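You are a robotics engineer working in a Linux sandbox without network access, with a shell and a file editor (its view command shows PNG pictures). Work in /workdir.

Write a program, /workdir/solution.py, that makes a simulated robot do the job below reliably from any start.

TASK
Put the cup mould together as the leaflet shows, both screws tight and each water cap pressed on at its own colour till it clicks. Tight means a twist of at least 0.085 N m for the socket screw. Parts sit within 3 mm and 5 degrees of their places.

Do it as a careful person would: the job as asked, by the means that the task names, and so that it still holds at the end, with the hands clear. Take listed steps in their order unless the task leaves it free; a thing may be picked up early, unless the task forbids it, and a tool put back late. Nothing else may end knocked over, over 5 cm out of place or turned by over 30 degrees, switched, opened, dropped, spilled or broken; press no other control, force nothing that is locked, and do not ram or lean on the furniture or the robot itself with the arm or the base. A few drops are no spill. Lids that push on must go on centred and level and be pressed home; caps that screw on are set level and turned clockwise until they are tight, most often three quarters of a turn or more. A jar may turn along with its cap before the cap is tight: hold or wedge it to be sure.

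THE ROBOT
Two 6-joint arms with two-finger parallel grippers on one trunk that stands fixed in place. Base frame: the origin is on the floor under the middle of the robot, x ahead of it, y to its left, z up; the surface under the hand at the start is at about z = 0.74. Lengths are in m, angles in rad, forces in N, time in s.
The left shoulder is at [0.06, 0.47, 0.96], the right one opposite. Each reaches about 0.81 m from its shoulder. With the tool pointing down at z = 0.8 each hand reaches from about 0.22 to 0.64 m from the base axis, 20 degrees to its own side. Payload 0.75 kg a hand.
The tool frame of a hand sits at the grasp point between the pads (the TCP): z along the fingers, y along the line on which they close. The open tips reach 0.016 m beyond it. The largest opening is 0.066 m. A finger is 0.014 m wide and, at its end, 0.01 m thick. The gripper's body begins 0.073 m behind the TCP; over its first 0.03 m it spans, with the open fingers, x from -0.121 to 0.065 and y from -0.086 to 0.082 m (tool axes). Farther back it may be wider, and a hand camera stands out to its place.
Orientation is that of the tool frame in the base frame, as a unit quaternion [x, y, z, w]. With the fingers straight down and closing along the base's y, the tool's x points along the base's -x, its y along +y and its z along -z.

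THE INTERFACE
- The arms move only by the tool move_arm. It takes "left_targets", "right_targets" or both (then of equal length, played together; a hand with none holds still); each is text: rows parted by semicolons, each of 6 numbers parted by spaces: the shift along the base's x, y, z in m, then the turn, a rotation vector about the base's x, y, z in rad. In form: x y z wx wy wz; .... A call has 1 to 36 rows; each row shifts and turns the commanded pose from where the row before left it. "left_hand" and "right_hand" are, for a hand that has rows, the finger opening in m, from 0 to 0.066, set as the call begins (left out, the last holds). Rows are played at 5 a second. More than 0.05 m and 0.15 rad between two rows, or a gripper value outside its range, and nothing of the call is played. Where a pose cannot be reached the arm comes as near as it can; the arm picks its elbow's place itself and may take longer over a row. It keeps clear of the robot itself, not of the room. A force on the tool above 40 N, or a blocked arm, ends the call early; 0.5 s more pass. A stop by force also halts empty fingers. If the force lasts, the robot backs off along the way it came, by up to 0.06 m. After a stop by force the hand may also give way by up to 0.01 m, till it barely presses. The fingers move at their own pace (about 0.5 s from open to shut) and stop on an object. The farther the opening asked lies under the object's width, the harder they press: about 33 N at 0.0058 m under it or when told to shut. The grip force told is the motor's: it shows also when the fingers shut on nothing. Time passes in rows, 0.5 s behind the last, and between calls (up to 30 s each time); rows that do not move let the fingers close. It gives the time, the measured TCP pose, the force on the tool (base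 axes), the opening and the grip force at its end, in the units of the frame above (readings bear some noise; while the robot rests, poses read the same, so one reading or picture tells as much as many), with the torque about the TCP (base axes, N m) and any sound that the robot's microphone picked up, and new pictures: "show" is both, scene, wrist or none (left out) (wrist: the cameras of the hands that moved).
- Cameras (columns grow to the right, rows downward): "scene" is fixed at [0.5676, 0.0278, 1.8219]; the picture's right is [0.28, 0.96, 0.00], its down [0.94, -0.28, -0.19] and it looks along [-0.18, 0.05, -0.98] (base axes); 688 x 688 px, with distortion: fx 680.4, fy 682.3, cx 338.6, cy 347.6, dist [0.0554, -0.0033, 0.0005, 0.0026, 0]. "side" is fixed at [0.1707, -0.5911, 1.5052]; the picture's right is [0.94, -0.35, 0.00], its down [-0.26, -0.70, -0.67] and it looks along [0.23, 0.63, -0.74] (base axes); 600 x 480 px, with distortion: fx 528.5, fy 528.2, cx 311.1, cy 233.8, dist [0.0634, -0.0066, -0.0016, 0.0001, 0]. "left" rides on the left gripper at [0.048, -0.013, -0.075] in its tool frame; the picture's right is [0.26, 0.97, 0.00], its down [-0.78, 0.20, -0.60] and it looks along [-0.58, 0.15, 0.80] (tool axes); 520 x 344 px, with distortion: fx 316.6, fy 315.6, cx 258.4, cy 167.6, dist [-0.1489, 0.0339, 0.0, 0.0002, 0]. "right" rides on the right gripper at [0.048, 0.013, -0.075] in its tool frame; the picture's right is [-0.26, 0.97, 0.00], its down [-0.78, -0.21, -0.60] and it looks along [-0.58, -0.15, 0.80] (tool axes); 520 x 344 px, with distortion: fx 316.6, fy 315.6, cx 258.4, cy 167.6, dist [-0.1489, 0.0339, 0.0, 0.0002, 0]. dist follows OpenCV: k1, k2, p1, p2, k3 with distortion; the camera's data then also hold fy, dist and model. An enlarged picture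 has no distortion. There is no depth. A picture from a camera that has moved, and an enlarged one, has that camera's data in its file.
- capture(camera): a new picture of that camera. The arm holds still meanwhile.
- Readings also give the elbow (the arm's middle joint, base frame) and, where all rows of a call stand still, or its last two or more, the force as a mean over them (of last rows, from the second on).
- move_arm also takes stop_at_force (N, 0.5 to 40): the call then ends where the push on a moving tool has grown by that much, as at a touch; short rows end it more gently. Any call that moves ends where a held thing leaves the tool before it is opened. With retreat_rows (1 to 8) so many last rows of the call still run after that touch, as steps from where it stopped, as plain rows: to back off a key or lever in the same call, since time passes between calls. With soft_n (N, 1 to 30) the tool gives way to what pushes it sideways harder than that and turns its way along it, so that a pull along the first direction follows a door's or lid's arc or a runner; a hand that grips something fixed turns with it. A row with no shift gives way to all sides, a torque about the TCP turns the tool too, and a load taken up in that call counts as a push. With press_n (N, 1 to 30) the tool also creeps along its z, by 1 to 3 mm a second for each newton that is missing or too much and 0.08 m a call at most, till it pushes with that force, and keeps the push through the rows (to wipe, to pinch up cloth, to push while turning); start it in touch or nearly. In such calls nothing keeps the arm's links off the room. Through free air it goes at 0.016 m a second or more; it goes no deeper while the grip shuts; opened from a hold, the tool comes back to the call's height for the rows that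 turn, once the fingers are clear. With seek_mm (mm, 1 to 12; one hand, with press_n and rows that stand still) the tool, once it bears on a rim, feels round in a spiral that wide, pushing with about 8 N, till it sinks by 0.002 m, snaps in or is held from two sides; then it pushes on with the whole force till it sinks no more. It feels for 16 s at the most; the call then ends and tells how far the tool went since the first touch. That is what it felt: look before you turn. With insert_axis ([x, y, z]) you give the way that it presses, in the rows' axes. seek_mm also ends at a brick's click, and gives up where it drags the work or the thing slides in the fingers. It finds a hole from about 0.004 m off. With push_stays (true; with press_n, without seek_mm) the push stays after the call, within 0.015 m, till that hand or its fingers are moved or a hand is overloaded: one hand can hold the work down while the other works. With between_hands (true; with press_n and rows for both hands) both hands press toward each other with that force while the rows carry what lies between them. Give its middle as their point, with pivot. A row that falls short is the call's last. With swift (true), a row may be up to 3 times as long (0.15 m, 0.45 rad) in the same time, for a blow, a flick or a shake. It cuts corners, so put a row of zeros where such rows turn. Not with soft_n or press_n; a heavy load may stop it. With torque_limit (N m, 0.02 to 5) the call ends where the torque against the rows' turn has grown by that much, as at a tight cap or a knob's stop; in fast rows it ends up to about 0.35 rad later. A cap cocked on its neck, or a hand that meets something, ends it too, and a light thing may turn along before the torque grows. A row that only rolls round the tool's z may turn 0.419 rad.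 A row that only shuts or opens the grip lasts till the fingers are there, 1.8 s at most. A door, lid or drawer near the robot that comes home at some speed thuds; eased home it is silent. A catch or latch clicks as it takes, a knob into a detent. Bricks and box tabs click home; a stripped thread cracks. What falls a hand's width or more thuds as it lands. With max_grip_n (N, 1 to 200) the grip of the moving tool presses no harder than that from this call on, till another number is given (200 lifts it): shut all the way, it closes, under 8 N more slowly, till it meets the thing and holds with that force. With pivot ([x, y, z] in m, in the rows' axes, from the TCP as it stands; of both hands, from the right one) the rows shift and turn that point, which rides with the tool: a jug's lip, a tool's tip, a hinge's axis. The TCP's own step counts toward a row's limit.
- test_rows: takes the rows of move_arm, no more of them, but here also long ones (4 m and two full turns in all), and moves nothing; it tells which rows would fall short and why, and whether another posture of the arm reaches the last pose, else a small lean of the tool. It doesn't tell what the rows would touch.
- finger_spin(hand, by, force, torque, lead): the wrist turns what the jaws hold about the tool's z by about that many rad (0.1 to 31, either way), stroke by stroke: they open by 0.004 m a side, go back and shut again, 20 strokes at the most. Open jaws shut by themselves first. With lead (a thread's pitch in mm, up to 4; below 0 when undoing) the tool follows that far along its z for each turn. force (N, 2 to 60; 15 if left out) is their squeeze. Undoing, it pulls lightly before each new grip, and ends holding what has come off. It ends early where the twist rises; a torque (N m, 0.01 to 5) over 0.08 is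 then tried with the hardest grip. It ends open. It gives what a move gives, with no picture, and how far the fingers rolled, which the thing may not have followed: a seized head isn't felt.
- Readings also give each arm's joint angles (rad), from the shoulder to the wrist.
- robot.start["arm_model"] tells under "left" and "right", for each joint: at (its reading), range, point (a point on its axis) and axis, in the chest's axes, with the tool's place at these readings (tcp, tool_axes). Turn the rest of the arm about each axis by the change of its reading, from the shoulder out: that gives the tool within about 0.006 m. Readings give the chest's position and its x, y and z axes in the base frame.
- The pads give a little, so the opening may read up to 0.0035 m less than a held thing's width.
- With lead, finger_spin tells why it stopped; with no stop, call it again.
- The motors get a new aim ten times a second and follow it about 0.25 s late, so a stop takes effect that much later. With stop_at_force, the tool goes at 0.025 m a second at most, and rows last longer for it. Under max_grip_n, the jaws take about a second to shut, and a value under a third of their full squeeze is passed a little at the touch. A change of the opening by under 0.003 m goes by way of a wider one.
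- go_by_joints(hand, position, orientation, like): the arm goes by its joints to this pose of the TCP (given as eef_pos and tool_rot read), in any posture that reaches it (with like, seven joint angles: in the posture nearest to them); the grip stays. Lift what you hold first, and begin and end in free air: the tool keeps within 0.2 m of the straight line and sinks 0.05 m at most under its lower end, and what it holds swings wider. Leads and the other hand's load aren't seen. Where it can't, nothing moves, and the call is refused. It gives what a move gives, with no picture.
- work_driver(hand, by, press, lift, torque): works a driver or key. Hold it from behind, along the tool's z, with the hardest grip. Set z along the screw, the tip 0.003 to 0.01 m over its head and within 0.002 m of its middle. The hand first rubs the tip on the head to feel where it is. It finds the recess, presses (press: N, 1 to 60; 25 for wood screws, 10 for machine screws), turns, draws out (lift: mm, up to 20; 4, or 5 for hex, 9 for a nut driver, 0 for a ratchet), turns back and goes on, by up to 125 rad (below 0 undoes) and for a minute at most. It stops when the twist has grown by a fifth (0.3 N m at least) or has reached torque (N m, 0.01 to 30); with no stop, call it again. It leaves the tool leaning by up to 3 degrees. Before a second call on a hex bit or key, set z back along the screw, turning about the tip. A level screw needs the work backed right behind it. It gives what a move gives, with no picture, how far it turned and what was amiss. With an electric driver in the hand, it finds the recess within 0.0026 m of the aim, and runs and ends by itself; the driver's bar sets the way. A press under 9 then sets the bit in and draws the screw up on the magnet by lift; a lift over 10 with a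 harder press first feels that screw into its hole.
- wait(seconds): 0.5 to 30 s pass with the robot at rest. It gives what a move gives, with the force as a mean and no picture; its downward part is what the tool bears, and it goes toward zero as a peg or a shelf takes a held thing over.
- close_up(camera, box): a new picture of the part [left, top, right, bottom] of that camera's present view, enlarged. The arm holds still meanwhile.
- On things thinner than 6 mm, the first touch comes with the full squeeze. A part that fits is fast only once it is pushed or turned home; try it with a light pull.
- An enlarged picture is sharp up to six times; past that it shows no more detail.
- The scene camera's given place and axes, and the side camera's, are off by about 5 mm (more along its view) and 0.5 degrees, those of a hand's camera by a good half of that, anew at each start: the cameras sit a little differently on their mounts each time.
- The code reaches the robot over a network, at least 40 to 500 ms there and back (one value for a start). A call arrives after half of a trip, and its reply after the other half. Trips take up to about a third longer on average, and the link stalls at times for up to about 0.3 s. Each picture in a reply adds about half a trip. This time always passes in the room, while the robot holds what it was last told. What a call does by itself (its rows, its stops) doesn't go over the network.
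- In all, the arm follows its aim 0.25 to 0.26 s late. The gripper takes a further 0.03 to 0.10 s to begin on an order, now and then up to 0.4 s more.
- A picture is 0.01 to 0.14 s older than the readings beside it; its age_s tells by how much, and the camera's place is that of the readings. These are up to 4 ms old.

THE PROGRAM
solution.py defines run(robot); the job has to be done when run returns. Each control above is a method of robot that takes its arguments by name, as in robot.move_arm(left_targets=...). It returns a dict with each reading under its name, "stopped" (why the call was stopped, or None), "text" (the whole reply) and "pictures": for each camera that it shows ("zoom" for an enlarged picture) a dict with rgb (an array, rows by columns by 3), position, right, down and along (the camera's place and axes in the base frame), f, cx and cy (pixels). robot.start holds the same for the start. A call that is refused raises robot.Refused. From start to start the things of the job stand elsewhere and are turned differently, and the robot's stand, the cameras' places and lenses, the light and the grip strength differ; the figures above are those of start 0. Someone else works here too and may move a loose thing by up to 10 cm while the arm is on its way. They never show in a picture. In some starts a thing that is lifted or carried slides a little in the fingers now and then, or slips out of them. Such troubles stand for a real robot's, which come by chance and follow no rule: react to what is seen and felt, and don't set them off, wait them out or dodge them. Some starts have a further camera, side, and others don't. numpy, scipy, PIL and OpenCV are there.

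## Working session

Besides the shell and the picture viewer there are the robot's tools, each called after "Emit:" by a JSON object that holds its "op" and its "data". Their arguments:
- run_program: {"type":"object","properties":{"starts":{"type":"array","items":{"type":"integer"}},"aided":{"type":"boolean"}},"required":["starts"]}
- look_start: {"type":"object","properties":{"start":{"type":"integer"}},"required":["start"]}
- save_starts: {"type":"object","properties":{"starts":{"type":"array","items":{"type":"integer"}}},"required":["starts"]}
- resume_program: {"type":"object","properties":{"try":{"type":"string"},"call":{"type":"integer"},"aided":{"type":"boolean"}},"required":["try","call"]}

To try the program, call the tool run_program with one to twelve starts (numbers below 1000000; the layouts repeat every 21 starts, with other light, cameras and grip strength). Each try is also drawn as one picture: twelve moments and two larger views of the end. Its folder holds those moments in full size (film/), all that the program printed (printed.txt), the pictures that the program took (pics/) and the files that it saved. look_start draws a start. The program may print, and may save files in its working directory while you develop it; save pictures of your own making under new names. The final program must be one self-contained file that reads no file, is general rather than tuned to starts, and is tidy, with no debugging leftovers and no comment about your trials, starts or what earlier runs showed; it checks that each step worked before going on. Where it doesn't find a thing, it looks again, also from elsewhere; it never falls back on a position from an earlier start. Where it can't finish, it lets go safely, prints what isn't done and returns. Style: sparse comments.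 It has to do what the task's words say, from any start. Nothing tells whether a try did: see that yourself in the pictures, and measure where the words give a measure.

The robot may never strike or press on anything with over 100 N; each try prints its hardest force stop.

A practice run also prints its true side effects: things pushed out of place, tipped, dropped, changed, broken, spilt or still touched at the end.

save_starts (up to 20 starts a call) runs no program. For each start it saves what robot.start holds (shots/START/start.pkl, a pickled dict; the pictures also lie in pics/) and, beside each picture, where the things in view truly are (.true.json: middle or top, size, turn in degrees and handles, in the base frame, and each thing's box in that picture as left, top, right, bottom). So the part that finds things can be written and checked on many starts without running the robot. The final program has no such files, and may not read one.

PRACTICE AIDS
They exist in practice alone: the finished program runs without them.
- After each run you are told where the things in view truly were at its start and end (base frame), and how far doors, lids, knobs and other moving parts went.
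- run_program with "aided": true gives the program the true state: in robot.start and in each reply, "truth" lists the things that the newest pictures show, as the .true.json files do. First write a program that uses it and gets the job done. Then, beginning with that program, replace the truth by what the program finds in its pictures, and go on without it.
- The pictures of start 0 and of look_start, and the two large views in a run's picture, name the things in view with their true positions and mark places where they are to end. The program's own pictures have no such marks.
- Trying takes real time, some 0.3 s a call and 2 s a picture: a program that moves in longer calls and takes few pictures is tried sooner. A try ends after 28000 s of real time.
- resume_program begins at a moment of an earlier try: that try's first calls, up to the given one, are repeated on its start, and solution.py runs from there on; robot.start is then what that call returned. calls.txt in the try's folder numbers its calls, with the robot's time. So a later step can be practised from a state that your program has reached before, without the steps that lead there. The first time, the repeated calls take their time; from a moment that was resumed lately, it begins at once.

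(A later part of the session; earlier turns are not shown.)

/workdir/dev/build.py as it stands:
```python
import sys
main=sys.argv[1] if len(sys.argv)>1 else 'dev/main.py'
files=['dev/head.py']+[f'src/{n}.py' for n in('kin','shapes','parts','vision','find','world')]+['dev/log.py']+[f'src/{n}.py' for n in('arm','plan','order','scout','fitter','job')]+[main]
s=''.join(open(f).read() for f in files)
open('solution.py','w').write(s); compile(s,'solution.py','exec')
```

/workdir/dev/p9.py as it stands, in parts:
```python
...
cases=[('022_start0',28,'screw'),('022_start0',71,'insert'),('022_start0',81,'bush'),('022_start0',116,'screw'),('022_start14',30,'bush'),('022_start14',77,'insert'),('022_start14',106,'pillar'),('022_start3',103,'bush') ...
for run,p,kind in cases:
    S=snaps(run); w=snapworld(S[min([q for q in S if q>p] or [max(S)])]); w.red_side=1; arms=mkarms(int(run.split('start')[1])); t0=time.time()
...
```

```bash
cd /workdir && export OMP_NUM_THREADS=1 OPENBLAS_NUM_THREADS=1 && python3 dev/build.py && wc solution.py && cp -r src src_ctx12a && sed -i "s/^for run,p,kind in cases:/for run,p,kind in cases[3:]:/" dev/p9.py && (nohup nice timeout 1500 python3 dev/p9.py > my/p9.txt 2>&1 &)
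```

```text
  2816  18295 142201 solution.py
```

Emit:
{"op": "run_program", "data": {"starts": [20,37,30,36,38,39,40,54,34,27]}}

```text
start 20: the program ran to its end; ended at 4979 s after 1392 calls; force stops 0; side effects: none; picture: runs/024_start20/film.png
truly, at the start (base frame, m): blue stripper plate middle [0.291, 0.357, 0.745], turned -115.0 degrees; thick cavity plate middle [0.434, 0.159, 0.754], turned 6.0 degrees; black runner plate middle [0.545, 0.328, 0.747], turned -122.0 degrees; guide pillar middle [0.547, 0.08, 0.779], turned -90.0 degrees; copper core middle [0.441, -0.19, 0.767], turned -151.0 degrees; brass stripper ring middle [0.263, -0.211, 0.745], turned 117.0 degrees; steel cavity insert middle [0.286, -0.357, 0.76], turned 157.0 degrees; guide pillar middle [0.547, 0.035, 0.779], turned -90.0 degrees; copper core middle [0.625, -0.081, 0.767], turned -97.0 degrees; brass stripper ring middle [0.336, -0.204, 0.745], turned -94.0 degrees; steel cavity insert middle [0.473, -0.398, 0.76], turned 11.0 degrees; sprue bush middle [0.601, 0.03, 0.753], turned -32.0 degrees; wide locating ring middle [0.274, -0.033, 0.746], turned 114.0 degrees; socket screw middle [0.497, -0.006, 0.752], turned 122.0 degrees; socket screw middle [0.494, -0.038, 0.752], turned -95.0 degrees; blue water cap middle [0.336, -0.07, 0.753], turned 20.0 degrees
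truly, at the end (base frame, m): blue stripper plate middle [0.41, -0.02, 0.777], turned -90.0 degrees; thick cavity plate middle [0.409, -0.02, 0.796], turned -90.0 degrees; black runner plate middle [0.408, -0.019, 0.817], turned 90.0 degrees; guide pillar middle [0.409, 0.052, 0.787], turned -101.0 degrees; copper core middle [0.41, -0.05, 0.779], turned -135.0 degrees; brass stripper ring middle [0.41, -0.05, 0.777], turned 168.0 degrees; steel cavity insert middle [0.409, -0.05, 0.802], turned 179.0 degrees; guide pillar middle [0.409, -0.092, 0.787], turned -118.0 degrees; copper core middle [0.41, 0.01, 0.779], turned -56.0 degrees; brass stripper ring middle [0.41, 0.01, 0.777], turned -101.0 degrees; steel cavity insert middle [0.409, 0.01, 0.802], turned 57.0 degrees; sprue bush middle [0.601, 0.03, 0.753], turned -32.0 degrees; wide locating ring middle [0.274, -0.033, 0.746], turned 114.0 degrees; socket screw middle [0.45, 0.028, 0.756], turned 176.0 degrees; socket screw middle [0.392, 0.037, 0.822], turned -91.0 degrees; blue water cap middle [0.336, -0.07, 0.753], turned 20.0 degrees
[1209 p514 4192s 4026r 1395c] TROUBLE the screw is not in sight
[1231 p528 4263s 4108r 1427c] NOTE examined screw False 0.16 [ 0.4395 -0.1369  0.7585] [-0.   0.8  0.6]
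[1231 p528 4263s 4110r 1428c] NOTE examined screw False 0 [ 0.78  -0.196  0.752] [0. 0. 1.]
[1241 p534 4305s 4147r 1447c] NOTE examined screw False 0.28 [0.4343 0.0303 0.7563] [0.92 0.37 0.11]
[1250 p540 4343s 4193r 1466c] NOTE examined screw False 0.27 [0.4419 0.0325 0.7563] [-0.44  0.89  0.11]
[1293 p560 4556s 4412r 1561c] TROUBLE the screw is not in sight
[1307 p567 4604s 4464r 1581c] NOTE examined screw True 0.22 [0.4478 0.1234 0.7443] [ 0.99 -0.06  0.11]
[1326 p580 4677s 4550r 1612c] NOTE examined screw False 0.16 [ 0.4492 -0.144   0.7443] [0.99 0.06 0.11]
[1326 p580 4677s 4552r 1614c] NOTE examined screw False 0 [ 0.78  -0.196  0.752] [0. 0. 1.]
[1336 p586 4722s 4597r 1628c] NOTE examined screw False 0.27 [0.4469 0.0349 0.7605] [-0.13 -0.92 -0.37]
[1345 p592 4755s 4637r 1640c] NOTE examined screw False 0.28 [0.4483 0.029  0.7588] [-0.35 -0.8  -0.49]
[1388 p612 4958s 4869r 1734c] TROUBLE the screw is not in sight
[1388 p612 4958s 4869r 1734c] NOTE gave up: the screw is not in sight
[1392 p612 4979s 4881r 1735c] NOTE end

start 37: the program ran to its end; ended at 2218 s after 882 calls; force stops 0; side effects: none; picture: runs/024_start37/film.png
truly, at the start (base frame, m): blue stripper plate middle [0.427, 0.343, 0.745], turned 101.0 degrees; thick cavity plate middle [0.484, 0.198, 0.754], turned -1.0 degrees; black runner plate middle [0.616, 0.42, 0.747], turned 107.0 degrees; guide pillar middle [0.597, 0.13, 0.779], turned -90.0 degrees; copper core middle [0.506, -0.229, 0.767], turned 92.0 degrees; brass stripper ring middle [0.471, -0.142, 0.745], turned 92.0 degrees; steel cavity insert middle [0.285, 0.019, 0.76], turned -77.0 degrees; guide pillar middle [0.597, 0.085, 0.779], turned -90.0 degrees; copper core middle [0.349, -0.026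, 0.767], turned 49.0 degrees; brass stripper ring middle [0.53, -0.324, 0.745], turned -145.0 degrees; steel cavity insert middle [0.316, -0.225, 0.76], turned 90.0 degrees; sprue bush middle [0.41, 0.065, 0.765], turned 43.0 degrees; wide locating ring middle [0.327, -0.156, 0.746], turned 6.0 degrees; socket screw middle [0.618, 0.022, 0.752], turned 158.0 degrees; socket screw middle [0.553, 0.038, 0.752], turned 151.0 degrees; blue water cap middle [0.363, 0.172, 0.753], turned 168.0 degrees
truly, at the end (base frame, m): blue stripper plate middle [0.46, 0.031, 0.777], turned 90.0 degrees; thick cavity plate middle [0.459, 0.031, 0.796], turned -90.0 degrees; black runner plate middle [0.46, 0.031, 0.817], turned 90.0 degrees; guide pillar middle [0.46, 0.103, 0.787], turned -102.0 degrees; copper core middle [0.459, 0.0, 0.779], turned 102.0 degrees; brass stripper ring middle [0.46, 0.06, 0.777], turned 69.0 degrees; steel cavity insert middle [0.46, 0.061, 0.802], turned -65.0 degrees; guide pillar middle [0.46, -0.041, 0.787], turned -144.0 degrees; copper core middle [0.46, 0.061, 0.779], turned 58.0 degrees; brass stripper ring middle [0.46, 0.0, 0.777], turned -109.0 degrees; steel cavity insert middle [0.46, 0.001, 0.802], turned 153.0 degrees; sprue bush middle [0.41, 0.065, 0.765], turned 43.0 degrees; wide locating ring middle [0.327, -0.156, 0.746], turned 6.0 degrees; socket screw middle [0.616, 0.003, 0.744], turned 20.0 degrees; socket screw middle [0.442, 0.088, 0.822], turned 166.0 degrees; blue water cap middle [0.363, 0.172, 0.753], turned 168.0 degrees
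[666 p222 1447s 1464r 315c] NOTE examined screw False 0.3 [0.6172 0.0076 0.7494] [-0.09 -0.89 -0.44]
[696 p236 1561s 1566r 352c] TROUBLE the left arm was stopped: out of reach
[698 p236 1564s 1567r 352c] TROUBLE the left arm was stopped: out of reach
[721 p252 1624s 1642r 387c] NOTE examined screw False 0.3 [0.616  0.0087 0.7497] [-0.03 -0.94 -0.35]
[751 p266 1748s 1745r 429c] TROUBLE the left arm was stopped: out of reach
[775 p282 1808s 1812r 459c] NOTE examined screw False 0.3 [0.6168 0.0085 0.7483] [0.02 0.86 0.52]
[815 p302 1946s 1952r 519c] NOTE examined screw True 0.19 [ 0.4114 -0.108   0.7443] [-0.91 -0.39  0.11]
[827 p308 1998s 1998r 537c] TROUBLE the screw is not in sight
[851 p324 2064s 2085r 578c] NOTE examined screw True 0.2 [ 0.455  -0.0538  0.8283] [0.2  0.97 0.11]
[861 p330 2102s 2137r 600c] NOTE examined screw False 0.33 [ 0.6091 -0.0026  0.7443] [0.83 0.55 0.11]
[875 p337 2169s 2203r 627c] NOTE examined screw True 0.21 [ 0.5057 -0.0396  0.7573] [ 0.99  0.05 -0.15]
[879 p338 2204s 2225r 633c] TROUBLE the right arm was stopped: out of reach
[879 p338 2204s 2225r 633c] NOTE gave up: the right arm was stopped: out of reach
[882 p338 2218s 2230r 633c] NOTE end

start 30: the program ran to its end; ended at 3207 s after 1442 calls; force stops 0; side effects: none; picture: runs/024_start30/film.png
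truly, at the start (base frame, m): blue stripper plate middle [0.275, 0.321, 0.745], turned -91.0 degrees; thick cavity plate middle [0.489, 0.255, 0.754], turned -91.0 degrees; black runner plate middle [0.507, 0.412, 0.747], turned -169.0 degrees; guide pillar middle [0.597, 0.13, 0.779], turned -90.0 degrees; copper core middle [0.655, -0.152, 0.767], turned -140.0 degrees; brass stripper ring middle [0.544, -0.068, 0.745], turned 150.0 degrees; steel cavity insert middle [0.414, -0.253, 0.76], turned -169.0 degrees; guide pillar middle [0.597, 0.085, 0.779], turned -90.0 degrees; copper core middle [0.504, -0.137, 0.767], turned 92.0 degrees; brass stripper ring middle [0.378, -0.061, 0.745], turned 53.0 degrees; steel cavity insert middle [0.31, -0.037, 0.76], turned 73.0 degrees; sprue bush middle [0.391, -0.164, 0.753], turned -53.0 degrees; wide locating ring middle [0.531, -0.284, 0.746], turned 88.0 degrees; socket screw middle [0.656, -0.076, 0.752], turned -54.0 degrees; socket screw middle [0.485, -0.189, 0.752], turned 89.0 degrees; blue water cap middle [0.394, 0.229, 0.753], turned 126.0 degrees
truly, at the end (base frame, m): blue stripper plate middle [0.46, 0.03, 0.777], turned -90.0 degrees; thick cavity plate middle [0.46, 0.029, 0.796], turned -91.0 degrees; black runner plate middle [0.46, 0.03, 0.817], turned 89.0 degrees; guide pillar middle [0.461, 0.102, 0.787], turned -102.0 degrees; copper core middle [0.46, 0.06, 0.779], turned -32.0 degrees; brass stripper ring middle [0.46, 0.0, 0.777], turned -178.0 degrees; steel cavity insert middle [0.46, -0.001, 0.802], turned -109.0 degrees; guide pillar middle [0.459, -0.042, 0.787], turned -147.0 degrees; copper core middle [0.46, 0.0, 0.779], turned 107.0 degrees; brass stripper ring middle [0.46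, 0.06, 0.777], turned 31.0 degrees; steel cavity insert middle [0.46, 0.059, 0.802], turned 90.0 degrees; sprue bush middle [0.46, 0.03, 0.823], turned -76.0 degrees; wide locating ring middle [0.46, 0.03, 0.83], turned 155.0 degrees; socket screw middle [0.444, 0.087, 0.818], turned -66.0 degrees; socket screw middle [0.476, -0.028, 0.818], turned 73.0 degrees; blue water cap middle [0.424, 0.142, 0.766], turned 112.0 degrees
[268 p77 613s 612r 90c] NOTE slow fit pillar 5
[669 p172 1446s 1348r 166c] NOTE pecks screw runner 7
[727 p189 1580s 1484r 180c] NOTE pecks screw runner 2
[830 p203 1845s 1795r 189c] NOTE seated 1496.0
[903 p211 2028s 1953r 195c] TROUBLE the right arm was stopped: stopped in row 2 (right hand): the held thing left the tool; the commanded 
[974 p221 2170s 2111r 201c] NOTE seated 1529.0
[1156 p269 2556s 2456r 250c] NOTE pecks key screw 10
[1162 p269 2573s 2480r 250c] NOTE twist 0.33 28.0
[1207 p282 2685s 2576r 266c] NOTE pecks key screw 2
[1212 p282 2701s 2594r 266c] NOTE twist 0.28 24.0
[1274 p299 2832s 2689r 277c] NOTE pecks key holder 3
[1432 p339 3182s 2949r 303c] NOTE slow fit blue cap 5
[1442 p341 3207s 2966r 304c] NOTE end

start 36: the program ran to its end; ended at 4573 s after 2751 calls; force stops 0; side effects: mould screw is still touched; picture: runs/024_start36/film.png
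truly, at the start (base frame, m): blue stripper plate middle [0.32, 0.274, 0.745], turned 70.0 degrees; thick cavity plate middle [0.441, 0.26, 0.754], turned -84.0 degrees; black runner plate middle [0.671, 0.319, 0.747], turned -110.0 degrees; guide pillar middle [0.597, 0.08, 0.779], turned -90.0 degrees; copper core middle [0.439, -0.281, 0.767], turned -91.0 degrees; brass stripper ring middle [0.391, -0.196, 0.745], turned -110.0 degrees; steel cavity insert middle [0.301, -0.283, 0.76], turned -81.0 degrees; guide pillar middle [0.597, 0.035, 0.779], turned -90.0 degrees; copper core middle [0.48, -0.338, 0.767], turned -138.0 degrees; brass stripper ring middle [0.294, -0.143, 0.745], turned 23.0 degrees; steel cavity insert middle [0.521, -0.209, 0.76], turned 58.0 degrees; sprue bush middle [0.63, -0.15, 0.753], turned 38.0 degrees; wide locating ring middle [0.341, -0.061, 0.746], turned -177.0 degrees; socket screw middle [0.576, -0.096, 0.752], turned 151.0 degrees; socket screw middle [0.537, -0.104, 0.752], turned 115.0 degrees; blue water cap middle [0.411, 0.126, 0.753], turned -98.0 degrees
truly, at the end (base frame, m): blue stripper plate middle [0.46, -0.019, 0.777], turned 90.0 degrees; thick cavity plate middle [0.46, -0.019, 0.796], turned -89.0 degrees; black runner plate middle [0.461, -0.019, 0.817], turned 91.0 degrees; guide pillar middle [0.46, 0.053, 0.787], turned -79.0 degrees; copper core middle [0.46, -0.05, 0.779], turned -76.0 degrees; brass stripper ring middle [0.46, -0.05, 0.777], turned -103.0 degrees; steel cavity insert middle [0.461, -0.05, 0.802], turned -109.0 degrees; guide pillar middle [0.461, -0.091, 0.787], turned -123.0 degrees; copper core middle [0.459, 0.01, 0.779], turned -124.0 degrees; brass stripper ring middle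 [0.459, 0.011, 0.777], turned 55.0 degrees; steel cavity insert middle [0.459, 0.011, 0.802], turned 69.0 degrees; sprue bush middle [0.63, -0.15, 0.753], turned 38.0 degrees; wide locating ring middle [0.341, -0.061, 0.746], turned -177.0 degrees; socket screw middle [0.48, -0.074, 0.822], turned -153.0 degrees; socket screw middle [0.442, 0.037, 0.822], turned 170.0 degrees; blue water cap middle [0.411, 0.126, 0.753], turned -98.0 degrees
[388 p108 809s 782r 121c] NOTE examined insert True 0.55 [ 0.4572 -0.208   0.76  ] [0. 0. 1.]
[448 p118 926s 876r 128c] NOTE not settled [  2.3   0.3   3.3 -12.4 -23.5  -9.2]
[465 p118 950s 893r 129c] NOTE not settled [  1.6  -0.7   3.   -6.7 -33.4   3.4]
[484 p118 978s 912r 129c] NOTE not settled [  2.7   0.3   3.2 -10.2 -35.   -5.1]
[484 p118 978s 912r 129c] TROUBLE the fingers do not get round the part
[604 p149 1225s 1144r 159c] NOTE pecks screw runner 2
[631 p152 1281s 1201r 162c] NOTE not settled [-0.2  1.9  4.6 13.4  0.2  8.8]
[678 p162 1367s 1286r 171c] NOTE pecks screw runner 1
[1223 p254 2268s 2239r 212c] TROUBLE the screw does not run down
[1543 p310 2738s 2710r 233c] NOTE seated 3498.0
[2101 p401 3632s 3990r 274c] TROUBLE the screw does not run down
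[2694 p501 4491s 5252r 316c] TROUBLE the screw does not run down
^^^^^^^^^^^^^^^^^^^^^^
  File "solution.py", line 1303, in call
    self.reading = control(**arguments)
                   ~~~~~~~^^^^^^^^^^^^^
  File "solution.py", line 1156, in f
    if time.time() - CALLS[2] > 5400: raise Late()
                                      ^^^^^^^^^^^^
<run_path>.Late

[2752 p509 4573s 5400r 320c] NOTE end

start 38: the program ran to its end; ended at 2737 s after 1219 calls; force stops 0; side effects: none; picture: runs/024_start38/film.png
truly, at the start (base frame, m): blue stripper plate middle [0.377, 0.315, 0.745], turned 57.0 degrees; thick cavity plate middle [0.499, 0.374, 0.754], turned 93.0 degrees; black runner plate middle [0.622, 0.415, 0.747], turned 109.0 degrees; guide pillar middle [0.597, 0.13, 0.779], turned -90.0 degrees; copper core middle [0.365, -0.237, 0.767], turned 137.0 degrees; brass stripper ring middle [0.49, -0.164, 0.745], turned -156.0 degrees; steel cavity insert middle [0.302, -0.107, 0.76], turned -128.0 degrees; guide pillar middle [0.597, 0.085, 0.779], turned -90.0 degrees; copper core middle [0.629, -0.046, 0.767], turned -161.0 degrees; brass stripper ring middle [0.488, -0.267, 0.745], turned -23.0 degrees; steel cavity insert middle [0.397, -0.161, 0.76], turned 135.0 degrees; sprue bush middle [0.533, -0.036, 0.753], turned 160.0 degrees; wide locating ring middle [0.364, -0.339, 0.746], turned 89.0 degrees; socket screw middle [0.54, 0.104, 0.752], turned -42.0 degrees; socket screw middle [0.548, -0.178, 0.752], turned 139.0 degrees; blue water cap middle [0.347, 0.077, 0.753], turned 176.0 degrees
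truly, at the end (base frame, m): blue stripper plate middle [0.46, 0.03, 0.777], turned -90.0 degrees; thick cavity plate middle [0.459, 0.029, 0.796], turned 90.0 degrees; black runner plate middle [0.459, 0.03, 0.817], turned 90.0 degrees; guide pillar middle [0.459, 0.102, 0.787], turned -102.0 degrees; copper core middle [0.46, 0.0, 0.779], turned 114.0 degrees; brass stripper ring middle [0.46, 0.06, 0.777], turned -105.0 degrees; steel cavity insert middle [0.459, 0.06, 0.802], turned -105.0 degrees; guide pillar middle [0.459, -0.042, 0.787], turned -146.0 degrees; copper core middle [0.46, 0.06, 0.779], turned -101.0 degrees; brass stripper ring middle [0.46, 0.0, 0.777], turned -1.0 degrees; steel cavity insert middle [0.458, 0.0, 0.802], turned 165.0 degrees; sprue bush middle [0.459, 0.029, 0.823], turned 124.0 degrees; wide locating ring middle [0.458, 0.029, 0.83], turned 52.0 degrees; socket screw middle [0.442, 0.086, 0.818], turned -75.0 degrees; socket screw middle [0.476, -0.028, 0.818], turned -7.0 degrees; blue water cap middle [0.424, 0.142, 0.766], turned 174.0 degrees
[108 p37 273s 304r 52c] NOTE slow fit core 3
[523 p141 1129s 1070r 134c] NOTE pecks screw runner 5
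[574 p154 1253s 1174r 146c] NOTE pecks screw runner 1
[713 p168 1575s 1544r 155c] TROUBLE the right arm was stopped: stopped in row 2 (right hand): the held thing left the tool; the commanded 
[790 p181 1706s 1667r 162c] NOTE seated 1620.0
[886 p195 1950s 1891r 169c] NOTE seated 1499.0
[1002 p227 2222s 2156r 206c] NOTE pecks key screw 6
[1005 p227 2233s 2168r 206c] NOTE twist 0.35 16.0
[1037 p236 2322s 2261r 217c] NOTE pecks key screw 1
[1040 p236 2332s 2274r 217c] NOTE twist 0.28 16.0
[1065 p245 2397s 2325r 223c] NOTE pecks key holder 1
[1219 p283 2737s 2574r 247c] NOTE end

start 39: the program ran to its end; ended at 1832 s after 801 calls; force stops 8, the hardest at 49 N; side effects: none; picture: runs/024_start39/film.png
truly, at the start (base frame, m): blue stripper plate middle [0.378, 0.432, 0.745], turned -69.0 degrees; thick cavity plate middle [0.508, 0.463, 0.754], turned -95.0 degrees; black runner plate middle [0.68, 0.46, 0.747], turned 9.0 degrees; guide pillar middle [0.647, 0.23, 0.779], turned -90.0 degrees; copper core middle [0.432, 0.085, 0.767], turned 95.0 degrees; brass stripper ring middle [0.594, -0.04, 0.745], turned 88.0 degrees; steel cavity insert middle [0.499, -0.157, 0.76], turned -153.0 degrees; guide pillar middle [0.647, 0.185, 0.779], turned -90.0 degrees; copper core middle [0.381, -0.1, 0.767], turned 128.0 degrees; brass stripper ring middle [0.412, 0.011, 0.745], turned -33.0 degrees; steel cavity insert middle [0.449, -0.067, 0.76], turned -162.0 degrees; sprue bush middle [0.71, 0.317, 0.753], turned -117.0 degrees; wide locating ring middle [0.388, 0.261, 0.746], turned -100.0 degrees; socket screw middle [0.601, 0.187, 0.752], turned -41.0 degrees; socket screw middle [0.619, 0.092, 0.752], turned -45.0 degrees;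 blue water cap middle [0.484, 0.336, 0.753], turned 98.0 degrees
truly, at the end (base frame, m): blue stripper plate middle [0.51, 0.13, 0.777], turned -90.0 degrees; thick cavity plate middle [0.509, 0.131, 0.796], turned 90.0 degrees; black runner plate middle [0.509, 0.131, 0.817], turned -90.0 degrees; guide pillar middle [0.509, 0.202, 0.787], turned -100.0 degrees; copper core middle [0.51, 0.16, 0.779], turned 112.0 degrees; brass stripper ring middle [0.51, 0.1, 0.777], turned 134.0 degrees; steel cavity insert middle [0.509, 0.1, 0.802], turned 167.0 degrees; guide pillar middle [0.509, 0.059, 0.787], turned -134.0 degrees; copper core middle [0.51, 0.1, 0.779], turned 151.0 degrees; brass stripper ring middle [0.51, 0.159, 0.777], turned -12.0 degrees; steel cavity insert middle [0.509, 0.161, 0.802], turned -137.0 degrees; sprue bush middle [0.71, 0.317, 0.753], turned -117.0 degrees; wide locating ring middle [0.388, 0.261, 0.746], turned -100.0 degrees; socket screw middle [0.526, 0.074, 0.822], turned -98.0 degrees; socket screw middle [0.619, 0.092, 0.752], turned -45.0 degrees; blue water cap middle [0.484, 0.336, 0.753], turned 98.0 degrees
[597 p165 1334s 1136r 213c] TROUBLE the left arm was stopped: stopped in row 5 (left hand): the force on the tool passed its limit at 41 N
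[611 p172 1369s 1169r 224c] NOTE examined screw True 0.5 [0.6226 0.0933 0.752 ] [0. 0. 1.]
[666 p188 1504s 1293r 244c] NOTE pecks screw runner 2
[686 p191 1554s 1331r 246c] TROUBLE the left arm was stopped: stopped in row 5 (left hand): the force on the tool passed its limit at 42 N
[699 p198 1586s 1361r 256c] NOTE examined screw True 0.56 [0.6211 0.0931 0.752 ] [0. 0. 1.]
[715 p200 1622s 1380r 258c] TROUBLE the left arm was stopped: stopped in row 3 (left hand): the force on the tool passed its limit at 40 N
[728 p207 1654s 1409r 267c] NOTE examined screw True 0.5 [0.6214 0.0931 0.752 ] [0. 0. 1.]
[740 p209 1683s 1424r 269c] TROUBLE the left arm was stopped: stopped in row 4 (left hand): the force on the tool passed its limit at 40 N
[753 p216 1716s 1457r 281c] NOTE examined screw True 0.55 [0.6211 0.0917 0.752 ] [0. 0. 1.]
[772 p218 1757s 1480r 283c] TROUBLE the left arm was stopped: stopped in row 3 (left hand): the force on the tool passed its limit at 40 N
[786 p225 1791s 1506r 291c] NOTE examined screw True 0.54 [0.6217 0.0938 0.752 ] [0. 0. 1.]
[798 p227 1819s 1520r 292c] TROUBLE the left arm was stopped: stopped in row 6 (left hand): the force on the tool passed its limit at 46 N
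[798 p227 1819s 1520r 292c] NOTE gave up: the left arm was stopped: stopped in row 6 (left hand): the force on the tool passed its limit a
[801 p227 1832s 1527r 292c] NOTE end

start 40: the program ran to its end; ended at 2715 s after 1283 calls; force stops 0; side effects: none; picture: runs/024_start40/film.png
truly, at the start (base frame, m): blue stripper plate middle [0.374, 0.427, 0.745], turned -84.0 degrees; thick cavity plate middle [0.48, 0.273, 0.754], turned -107.0 degrees; black runner plate middle [0.597, 0.267, 0.747], turned -78.0 degrees; guide pillar middle [0.597, 0.13, 0.779], turned -90.0 degrees; copper core middle [0.368, -0.021, 0.767], turned -163.0 degrees; brass stripper ring middle [0.504, -0.145, 0.745], turned 40.0 degrees; steel cavity insert middle [0.513, -0.211, 0.76], turned 74.0 degrees; guide pillar middle [0.597, 0.085, 0.779], turned -90.0 degrees; copper core middle [0.334, -0.247, 0.767], turned 84.0 degrees; brass stripper ring middle [0.344, -0.36, 0.745], turned 78.0 degrees; steel cavity insert middle [0.391, -0.266, 0.76], turned 98.0 degrees; sprue bush middle [0.394, -0.212, 0.753], turned -20.0 degrees; wide locating ring middle [0.401, -0.146, 0.746], turned 100.0 degrees; socket screw middle [0.657, -0.048, 0.752], turned 171.0 degrees; socket screw middle [0.544, -0.056, 0.752], turned 114.0 degrees; blue water cap middle [0.329, 0.179, 0.753], turned 137.0 degrees
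truly, at the end (base frame, m): blue stripper plate middle [0.46, 0.03, 0.777], turned -90.0 degrees; thick cavity plate middle [0.459, 0.029, 0.796], turned -90.0 degrees; black runner plate middle [0.46, 0.029, 0.817], turned -90.0 degrees; guide pillar middle [0.46, 0.102, 0.787], turned -102.0 degrees; copper core middle [0.46, 0.06, 0.779], turned -147.0 degrees; brass stripper ring middle [0.46, 0.06, 0.777], turned 85.0 degrees; steel cavity insert middle [0.46, 0.06, 0.802], turned 129.0 degrees; guide pillar middle [0.46, -0.042, 0.787], turned -147.0 degrees; steel cavity insert middle [0.459, 0.0, 0.802], turned 147.0 degrees; sprue bush middle [0.459, 0.03, 0.823], turned -52.0 degrees; wide locating ring middle [0.459, 0.03, 0.83], turned 69.0 degrees; socket screw middle [0.443, 0.086, 0.818], turned 154.0 degrees; socket screw middle [0.476, -0.028, 0.818], turned 57.0 degrees; blue water cap middle [0.424, 0.142, 0.766], turned 130.0 degrees; red water cap middle [0.424, -0.082, 0.766], turned 159.0 degrees
[190 p59 416s 457r 68c] NOTE slow fit ring 3
[407 p111 840s 777r 102c] TROUBLE the runner is not where it was
[511 p140 1059s 1027r 132c] NOTE pecks screw runner 3
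[574 p157 1201s 1167r 148c] NOTE pecks screw runner 2
[733 p177 1532s 1586r 161c] NOTE seated 1532.0
[829 p190 1765s 1793r 169c] NOTE seated 1498.0
[913 p214 1952s 1948r 193c] NOTE pecks key screw 4
[920 p214 1971s 1973r 193c] NOTE twist 0.28 32.0
[952 p223 2053s 2066r 204c] NOTE pecks key screw 1
[955 p223 2063s 2076r 204c] NOTE twist 0.28 16.0
[983 p232 2132s 2132r 211c] NOTE pecks key holder 1
[1115 p264 2403s 2336r 231c] NOTE slow fit red cap 7
[1244 p300 2636s 2690r 252c] TROUBLE the blue cap does not go home
[1283 p310 2715s 2735r 257c] NOTE end

start 54: the program ran to its end; ended at 2530 s after 1199 calls; force stops 0; side effects: none; picture: runs/024_start54/film.png
truly, at the start (base frame, m): blue stripper plate middle [0.342, 0.264, 0.745], turned 73.0 degrees; thick cavity plate middle [0.462, 0.247, 0.754], turned -79.0 degrees; black runner plate middle [0.623, 0.275, 0.747], turned -85.0 degrees; guide pillar middle [0.597, 0.08, 0.779], turned -90.0 degrees; copper core middle [0.481, -0.353, 0.767], turned 85.0 degrees; brass stripper ring middle [0.384, -0.191, 0.745], turned 77.0 degrees; steel cavity insert middle [0.471, -0.181, 0.76], turned -22.0 degrees; guide pillar middle [0.597, 0.035, 0.779], turned -90.0 degrees; copper core middle [0.657, -0.118, 0.767], turned 138.0 degrees; brass stripper ring middle [0.305, -0.198, 0.745], turned -114.0 degrees; steel cavity insert middle [0.399, -0.294, 0.76], turned -39.0 degrees; sprue bush middle [0.291, 0.134, 0.753], turned 134.0 degrees; wide locating ring middle [0.333, 0.006, 0.746], turned -166.0 degrees; socket screw middle [0.662, -0.06, 0.752], turned 62.0 degrees; socket screw middle [0.571, -0.123, 0.752], turned 136.0 degrees; blue water cap middle [0.389, 0.145,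 0.753], turned -173.0 degrees
truly, at the end (base frame, m): blue stripper plate middle [0.46, -0.02, 0.777], turned 90.0 degrees; thick cavity plate middle [0.459, -0.019, 0.796], turned -90.0 degrees; black runner plate middle [0.459, -0.018, 0.817], turned -90.0 degrees; guide pillar middle [0.46, 0.053, 0.787], turned -124.0 degrees; copper core middle [0.46, -0.05, 0.779], turned 116.0 degrees; brass stripper ring middle [0.46, 0.01, 0.777], turned 41.0 degrees; steel cavity insert middle [0.46, 0.011, 0.802], turned -16.0 degrees; guide pillar middle [0.459, -0.091, 0.787], turned -124.0 degrees; copper core middle [0.46, 0.01, 0.779], turned -178.0 degrees; brass stripper ring middle [0.459, -0.05, 0.777], turned -147.0 degrees; steel cavity insert middle [0.459, -0.049, 0.802], turned -68.0 degrees; sprue bush middle [0.458, -0.018, 0.823], turned -174.0 degrees; wide locating ring middle [0.458, -0.018, 0.83], turned -134.0 degrees; socket screw middle [0.442, 0.038, 0.818], turned 88.0 degrees; socket screw middle [0.476, -0.076, 0.818], turned 162.0 degrees; blue water cap middle [0.424, 0.092, 0.766], turned -178.0 degrees
[262 p74 531s 543r 80c] TROUBLE the left arm was stopped: stopped in row 10 (left hand): the held thing left the tool; the commanded p
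[408 p107 824s 761r 107c] NOTE slow fit insert 3
[422 p111 848s 787r 110c] TROUBLE the insert is not where it was
[437 p118 896s 832r 124c] NOTE examined insert True 0.6 [ 0.3444 -0.2432  0.76  ] [0. 0. 1.]
[540 p146 1123s 1045r 150c] NOTE pecks screw runner 1
[602 p163 1255s 1181r 166c] NOTE pecks screw runner 2
[718 p177 1520s 1534r 175c] NOTE seated 1496.0
[815 p190 1744s 1741r 183c] NOTE seated 1496.0
[883 p210 1888s 1881r 204c] NOTE pecks key screw 3
[889 p210 1903s 1899r 204c] NOTE twist 0.33 28.0
[967 p231 2064s 2072r 228c] NOTE pecks key screw 4
[969 p231 2072s 2081r 228c] NOTE twist 0.37 12.0
[1013 p244 2164s 2165r 240c] NOTE pecks key holder 2
[1199 p288 2530s 2514r 268c] NOTE end

start 34: the program ran to its end; ended at 201 s after 74 calls; force stops 11, the hardest at 40 N; side effects: mould core is still touched; picture: runs/024_start34/film.png
truly, at the start (base frame, m): blue stripper plate middle [0.401, 0.331, 0.745], turned 98.0 degrees; thick cavity plate middle [0.501, 0.523, 0.754], turned 88.0 degrees; black runner plate middle [0.677, 0.468, 0.747], turned -18.0 degrees; guide pillar middle [0.647, 0.23, 0.779], turned -90.0 degrees; copper core middle [0.636, -0.231, 0.767], turned 138.0 degrees; brass stripper ring middle [0.592, 0.12, 0.745], turned -49.0 degrees; steel cavity insert middle [0.343, -0.058, 0.76], turned 150.0 degrees; guide pillar middle [0.647, 0.185, 0.779], turned -90.0 degrees; copper core middle [0.353, -0.138, 0.767], turned -69.0 degrees; brass stripper ring middle [0.412, 0.017, 0.745], turned -59.0 degrees; steel cavity insert middle [0.414, -0.074, 0.76], turned 156.0 degrees; sprue bush middle [0.491, 0.353, 0.753], turned -124.0 degrees; wide locating ring middle [0.383, 0.152, 0.746], turned 123.0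 degrees; socket screw middle [0.676, 0.151, 0.752], turned 176.0 degrees; socket screw middle [0.634, -0.032, 0.752], turned 138.0 degrees; blue water cap middle [0.33, 0.289, 0.753], turned 57.0 degrees
truly, at the end (base frame, m): blue stripper plate middle [0.401, 0.331, 0.745], turned 98.0 degrees; thick cavity plate middle [0.501, 0.523, 0.754], turned 88.0 degrees; black runner plate middle [0.677, 0.468, 0.747], turned -18.0 degrees; guide pillar middle [0.647, 0.23, 0.779], turned -90.0 degrees; copper core middle [0.509, 0.099, 0.784], turned -168.0 degrees; brass stripper ring middle [0.592, 0.12, 0.745], turned -49.0 degrees; steel cavity insert middle [0.343, -0.058, 0.76], turned 150.0 degrees; guide pillar middle [0.647, 0.185, 0.779], turned -90.0 degrees; copper core middle [0.353, -0.138, 0.767], turned -69.0 degrees; brass stripper ring middle [0.412, 0.017, 0.745], turned -59.0 degrees; steel cavity insert middle [0.414, -0.074, 0.76], turned 156.0 degrees; sprue bush middle [0.491, 0.353, 0.753], turned -124.0 degrees; wide locating ring middle [0.383, 0.152, 0.746], turned 123.0 degrees; socket screw middle [0.676, 0.151, 0.752], turned 176.0 degrees; socket screw middle [0.634, -0.032, 0.752], turned 138.0 degrees; blue water cap middle [0.33, 0.289, 0.753], turned 57.0 degrees
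[64 p25 181s 272r 49c] TROUBLE the right arm was stopped: stopped in row 5 (right hand): the force on the tool passed its limit at 40
[65 p25 183s 273r 49c] TROUBLE the right arm was stopped: stopped in row 9 (right hand): the force on the tool passed its limit at 40
[66 p25 185s 276r 49c] TROUBLE the right arm was stopped: stopped in row 8 (right hand): the force on the tool passed its limit at 40
[67 p25 187s 277r 49c] TROUBLE the right arm was stopped: stopped in row 6 (right hand): the force on the tool passed its limit at 40
[68 p25 189s 279r 49c] TROUBLE the right arm was stopped: stopped in row 6 (right hand): the force on the tool passed its limit at 40
[69 p25 190s 280r 49c] TROUBLE the right arm was stopped: stopped in row 6 (right hand): the force on the tool passed its limit at 40
[70 p25 192s 281r 49c] TROUBLE the right arm was stopped: stopped in row 7 (right hand): the force on the tool passed its limit at 40
[71 p25 195s 283r 50c] TROUBLE the right arm was stopped: stopped in row 8 (right hand): the force on the tool passed its limit at 40
[72 p25 196s 284r 50c] TROUBLE the right arm was stopped: stopped in row 6 (right hand): the force on the tool passed its limit at 40
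[73 p25 199s 287r 50c] TROUBLE the right arm was stopped: stopped in row 9 (right hand): the force on the tool passed its limit at 40
[73 p25 199s 287r 50c] NOTE gave up: the right arm was stopped: stopped in row 9 (right hand): the force on the tool passed its limit
se Trouble(f"the {self.side} arm was stopped: {self.reading['stopped'] or 'out of reach'}")
<run_path>.Trouble: the right arm was stopped: stopped in row 9 (right hand): the force on the tool passed its limit at 40 N (the readings are from after the stop); the commanded pose is now the measured one

[74 p25 201s 288r 50c] NOTE end

start 27: the program ran to its end; ended at 2299 s after 1125 calls; force stops 0; side effects: none; picture: runs/024_start27/film.png
truly, at the start (base frame, m): blue stripper plate middle [0.362, 0.371, 0.745], turned -130.0 degrees; thick cavity plate middle [0.485, 0.409, 0.754], turned -86.0 degrees; black runner plate middle [0.595, 0.367, 0.747], turned 83.0 degrees; guide pillar middle [0.597, 0.18, 0.779], turned -90.0 degrees; copper core middle [0.42, -0.338, 0.767], turned -47.0 degrees; brass stripper ring middle [0.549, -0.007, 0.745], turned -61.0 degrees; steel cavity insert middle [0.301, -0.065, 0.76], turned -18.0 degrees; guide pillar middle [0.597, 0.135, 0.779], turned -90.0 degrees; copper core middle [0.502, -0.098, 0.767], turned 172.0 degrees; brass stripper ring middle [0.479, -0.198, 0.745], turned 115.0 degrees; steel cavity insert middle [0.369, 0.177, 0.76], turned -25.0 degrees; sprue bush middle [0.4, 0.309, 0.753], turned 27.0 degrees; wide locating ring middle [0.4, -0.101, 0.746], turned -160.0 degrees; socket screw middle [0.55, 0.106, 0.752], turned 33.0 degrees; socket screw middle [0.641, 0.064, 0.752], turned 163.0 degrees;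 blue water cap middle [0.482, 0.238, 0.753], turned 68.0 degrees
truly, at the end (base frame, m): blue stripper plate middle [0.46, 0.081, 0.777], turned 90.0 degrees; thick cavity plate middle [0.46, 0.081, 0.796], turned -91.0 degrees; black runner plate middle [0.46, 0.081, 0.817], turned 89.0 degrees; guide pillar middle [0.459, 0.009, 0.787], turned -124.0 degrees; copper core middle [0.46, 0.11, 0.779], turned -69.0 degrees; brass stripper ring middle [0.46, 0.11, 0.777], turned -47.0 degrees; steel cavity insert middle [0.459, 0.051, 0.802], turned 9.0 degrees; guide pillar middle [0.461, 0.153, 0.787], turned -102.0 degrees; copper core middle [0.46, 0.05, 0.779], turned 179.0 degrees; brass stripper ring middle [0.46, 0.05, 0.777], turned 101.0 degrees; steel cavity insert middle [0.46, 0.111, 0.802], turned -17.0 degrees; sprue bush middle [0.46, 0.082, 0.823], turned 7.0 degrees; wide locating ring middle [0.46, 0.082, 0.83], turned -147.0 degrees; socket screw middle [0.444, 0.139, 0.818], turned -14.0 degrees; socket screw middle [0.476, 0.024, 0.818], turned 148.0 degrees; blue water cap middle [0.424, 0.192, 0.766], turned 83.0 degrees
[287 p87 584s 608r 88c] NOTE slow fit cavity 3
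[434 p126 852s 872r 120c] NOTE pecks screw runner 1
[500 p143 995s 1029r 136c] NOTE pecks screw runner 2
[600 p157 1227s 1293r 144c] NOTE seated 1497.0
[745 p175 1515s 1557r 154c] NOTE seated 1503.0
[813 p195 1674s 1694r 173c] NOTE pecks key screw 2
[818 p195 1687s 1710r 173c] NOTE twist 0.29 24.0
[862 p208 1792s 1820r 189c] NOTE pecks key screw 2
[868 p208 1808s 1837r 189c] NOTE twist 0.29 28.0
[928 p225 1929s 1934r 203c] NOTE pecks key holder 2
[1036 p247 2129s 2090r 218c] NOTE not settled [  1.5   0.    2.   -2.9 -13.5  11.9]
[1125 p266 2299s 2222r 232c] NOTE end
```

```bash
cd /workdir && cat my/p9.txt && cat dev/L && cut -c1-220 runs/024_start34/log.txt | tail -48
```

```text
022_start0 116 screw ['l lean 60 w 10 7/2 -> [0.52 0.24] up 1.0', 'l lean 0 w 10 0/0 -> [0.45 0.09] up 1.0'] 4
022_start14 30 bush ['r lean -132 w 24 3/0 -> [ 0.45 -0.23] up 0.0', 'r lean 46 w 24 1/1 -> [ 0.46 -0.02] up 1.0'] 29
022_start14 77 insert ['l lean -120 w 38 2/0 -> [0.33 0.07] up 0.0', 'l lean 54 w 18 2/1 -> [ 0.46 -0.05] up 1.0'] 13
022_start14 106 pillar ['l lean -48 w 12 26/0 -> [0.38 0.2 ] up 1.0', 'l lean 8 w 12 0/0 -> [0.46 0.05] up 1.0'] 4
022_start3 103 bush ['r lean -132 w 24 2/0 -> [ 0.45 -0.29] up 0.0', 'r lean 54 w 24 1/1 -> [ 0.46 -0.02] up 1.0'] 13
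022_start10 83 bush ['r lean -132 w 24 2/2 -> [ 0.42 -0.44] up 0.0', 'r lean 50 w 24 1/1 -> [ 0.45 -0.13] up 1.0'] 20
022_start3 55 pillar ['l lean 15 w 12 1/0 -> [0.46 0.05] up 1.0'] 1
022_start11 100 stripper ['l lean 8 w 52 0/4 -> [0.47 0.07] up 1.0'] 0
#!/bin/bash
f=runs/$1/log.txt; [ -f $f ] || f=runs/$1/printed.txt
grep -v "TEXT [a-z]* joints allow a turn about the tool's z of: [^|]*$" $f | sed "s/[a-z]* joints allow a turn about the tool's z of: [^|]*//; s/  */ /g"
    ~~~~~~~~~~~~~^^
  File "solution.py", line 2774, in assemble
    self.recover()
    ~~~~~~~~~~~~^^
  File "solution.py", line 2722, in recover
    self.free_hands()
    ~~~~~~~~~~~~~~~^^
  File "solution.py", line 2714, in free_hands
    self.withdraw(arm)
    ~~~~~~~~~~~~~^^^^^
  File "solution.py", line 2368, in withdraw
    arm.go(gentle + way[3:], free=False)
    ~~~~~~^^^^^^^^^^^^^^^^^^^^^^^^^^^^^^
  File "solution.py", line 1361, in go
    self.follow([self.joints(T) for T in poses], opening, free, **options)
    ~~~~~~~~~~~^^^^^^^^^^^^^^^^^^^^^^^^^^^^^^^^^^^^^^^^^^^^^^^^^^^^^^^^^^^
  File "solution.py", line 1343, in follow
    self.play([fk(self.side, q) for q in aims[1:] + aims[-1:]], opening, **options)
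    ~~~~~~~~~^^^^^^^^^^^^^^^^^^^^^^^^^^^^^^^^^^^^^^^^^^^^^^^^^^^^^^^^^^^^^^^^^^^^^^
  File "solution.py", line 1327, in play
    raise Trouble(f"the {self.side} arm was stopped: {self.reading['stopped'] or 'out of reach'}")
<run_path>.Trouble: the right arm was stopped: stopped in row 9 (right hand): the force on the tool passed its limit at 40 N (the readings are from after the stop); the commanded pose is now the measured one

During handling of the above exception, another exception occurred:

Traceback (most recent call last):
  File "solution.py", line 2809, in run
    job.work()
    ~~~~~~~~^^
  File "solution.py", line 2798, in work
    self.free_hands()
    ~~~~~~~~~~~~~~~^^
  File "solution.py", line 2714, in free_hands
    self.withdraw(arm)
    ~~~~~~~~~~~~~^^^^^
  File "solution.py", line 2368, in withdraw
    arm.go(gentle + way[3:], free=False)
    ~~~~~~^^^^^^^^^^^^^^^^^^^^^^^^^^^^^^
  File "solution.py", line 1361, in go
    self.follow([self.joints(T) for T in poses], opening, free, **options)
    ~~~~~~~~~~~^^^^^^^^^^^^^^^^^^^^^^^^^^^^^^^^^^^^^^^^^^^^^^^^^^^^^^^^^^^
  File "solution.py", line 1343, in follow
    self.play([fk(self.side, q) for q in aims[1:] + aims[-1:]], opening, **options)
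    ~~~~~~~~~^^^^^^^^^^^^^^^^^^^^^^^^^^^^^^^^^^^^^^^^^^^^^^^^^^^^^^^^^^^^^^^^^^^^^^
  File "solution.py", line 1327, in play
    raise Trouble(f"the {self.side} arm was stopped: {self.reading['stopped'] or 'out of reach'}")
<run_path>.Trouble: the right arm was stopped: stopped in row 9 (right hand): the force on the tool passed its limit at 40 N (the readings are from after the stop); the commanded pose is now the measured one
[74 p25 201s 288r 50c] NOTE end
```

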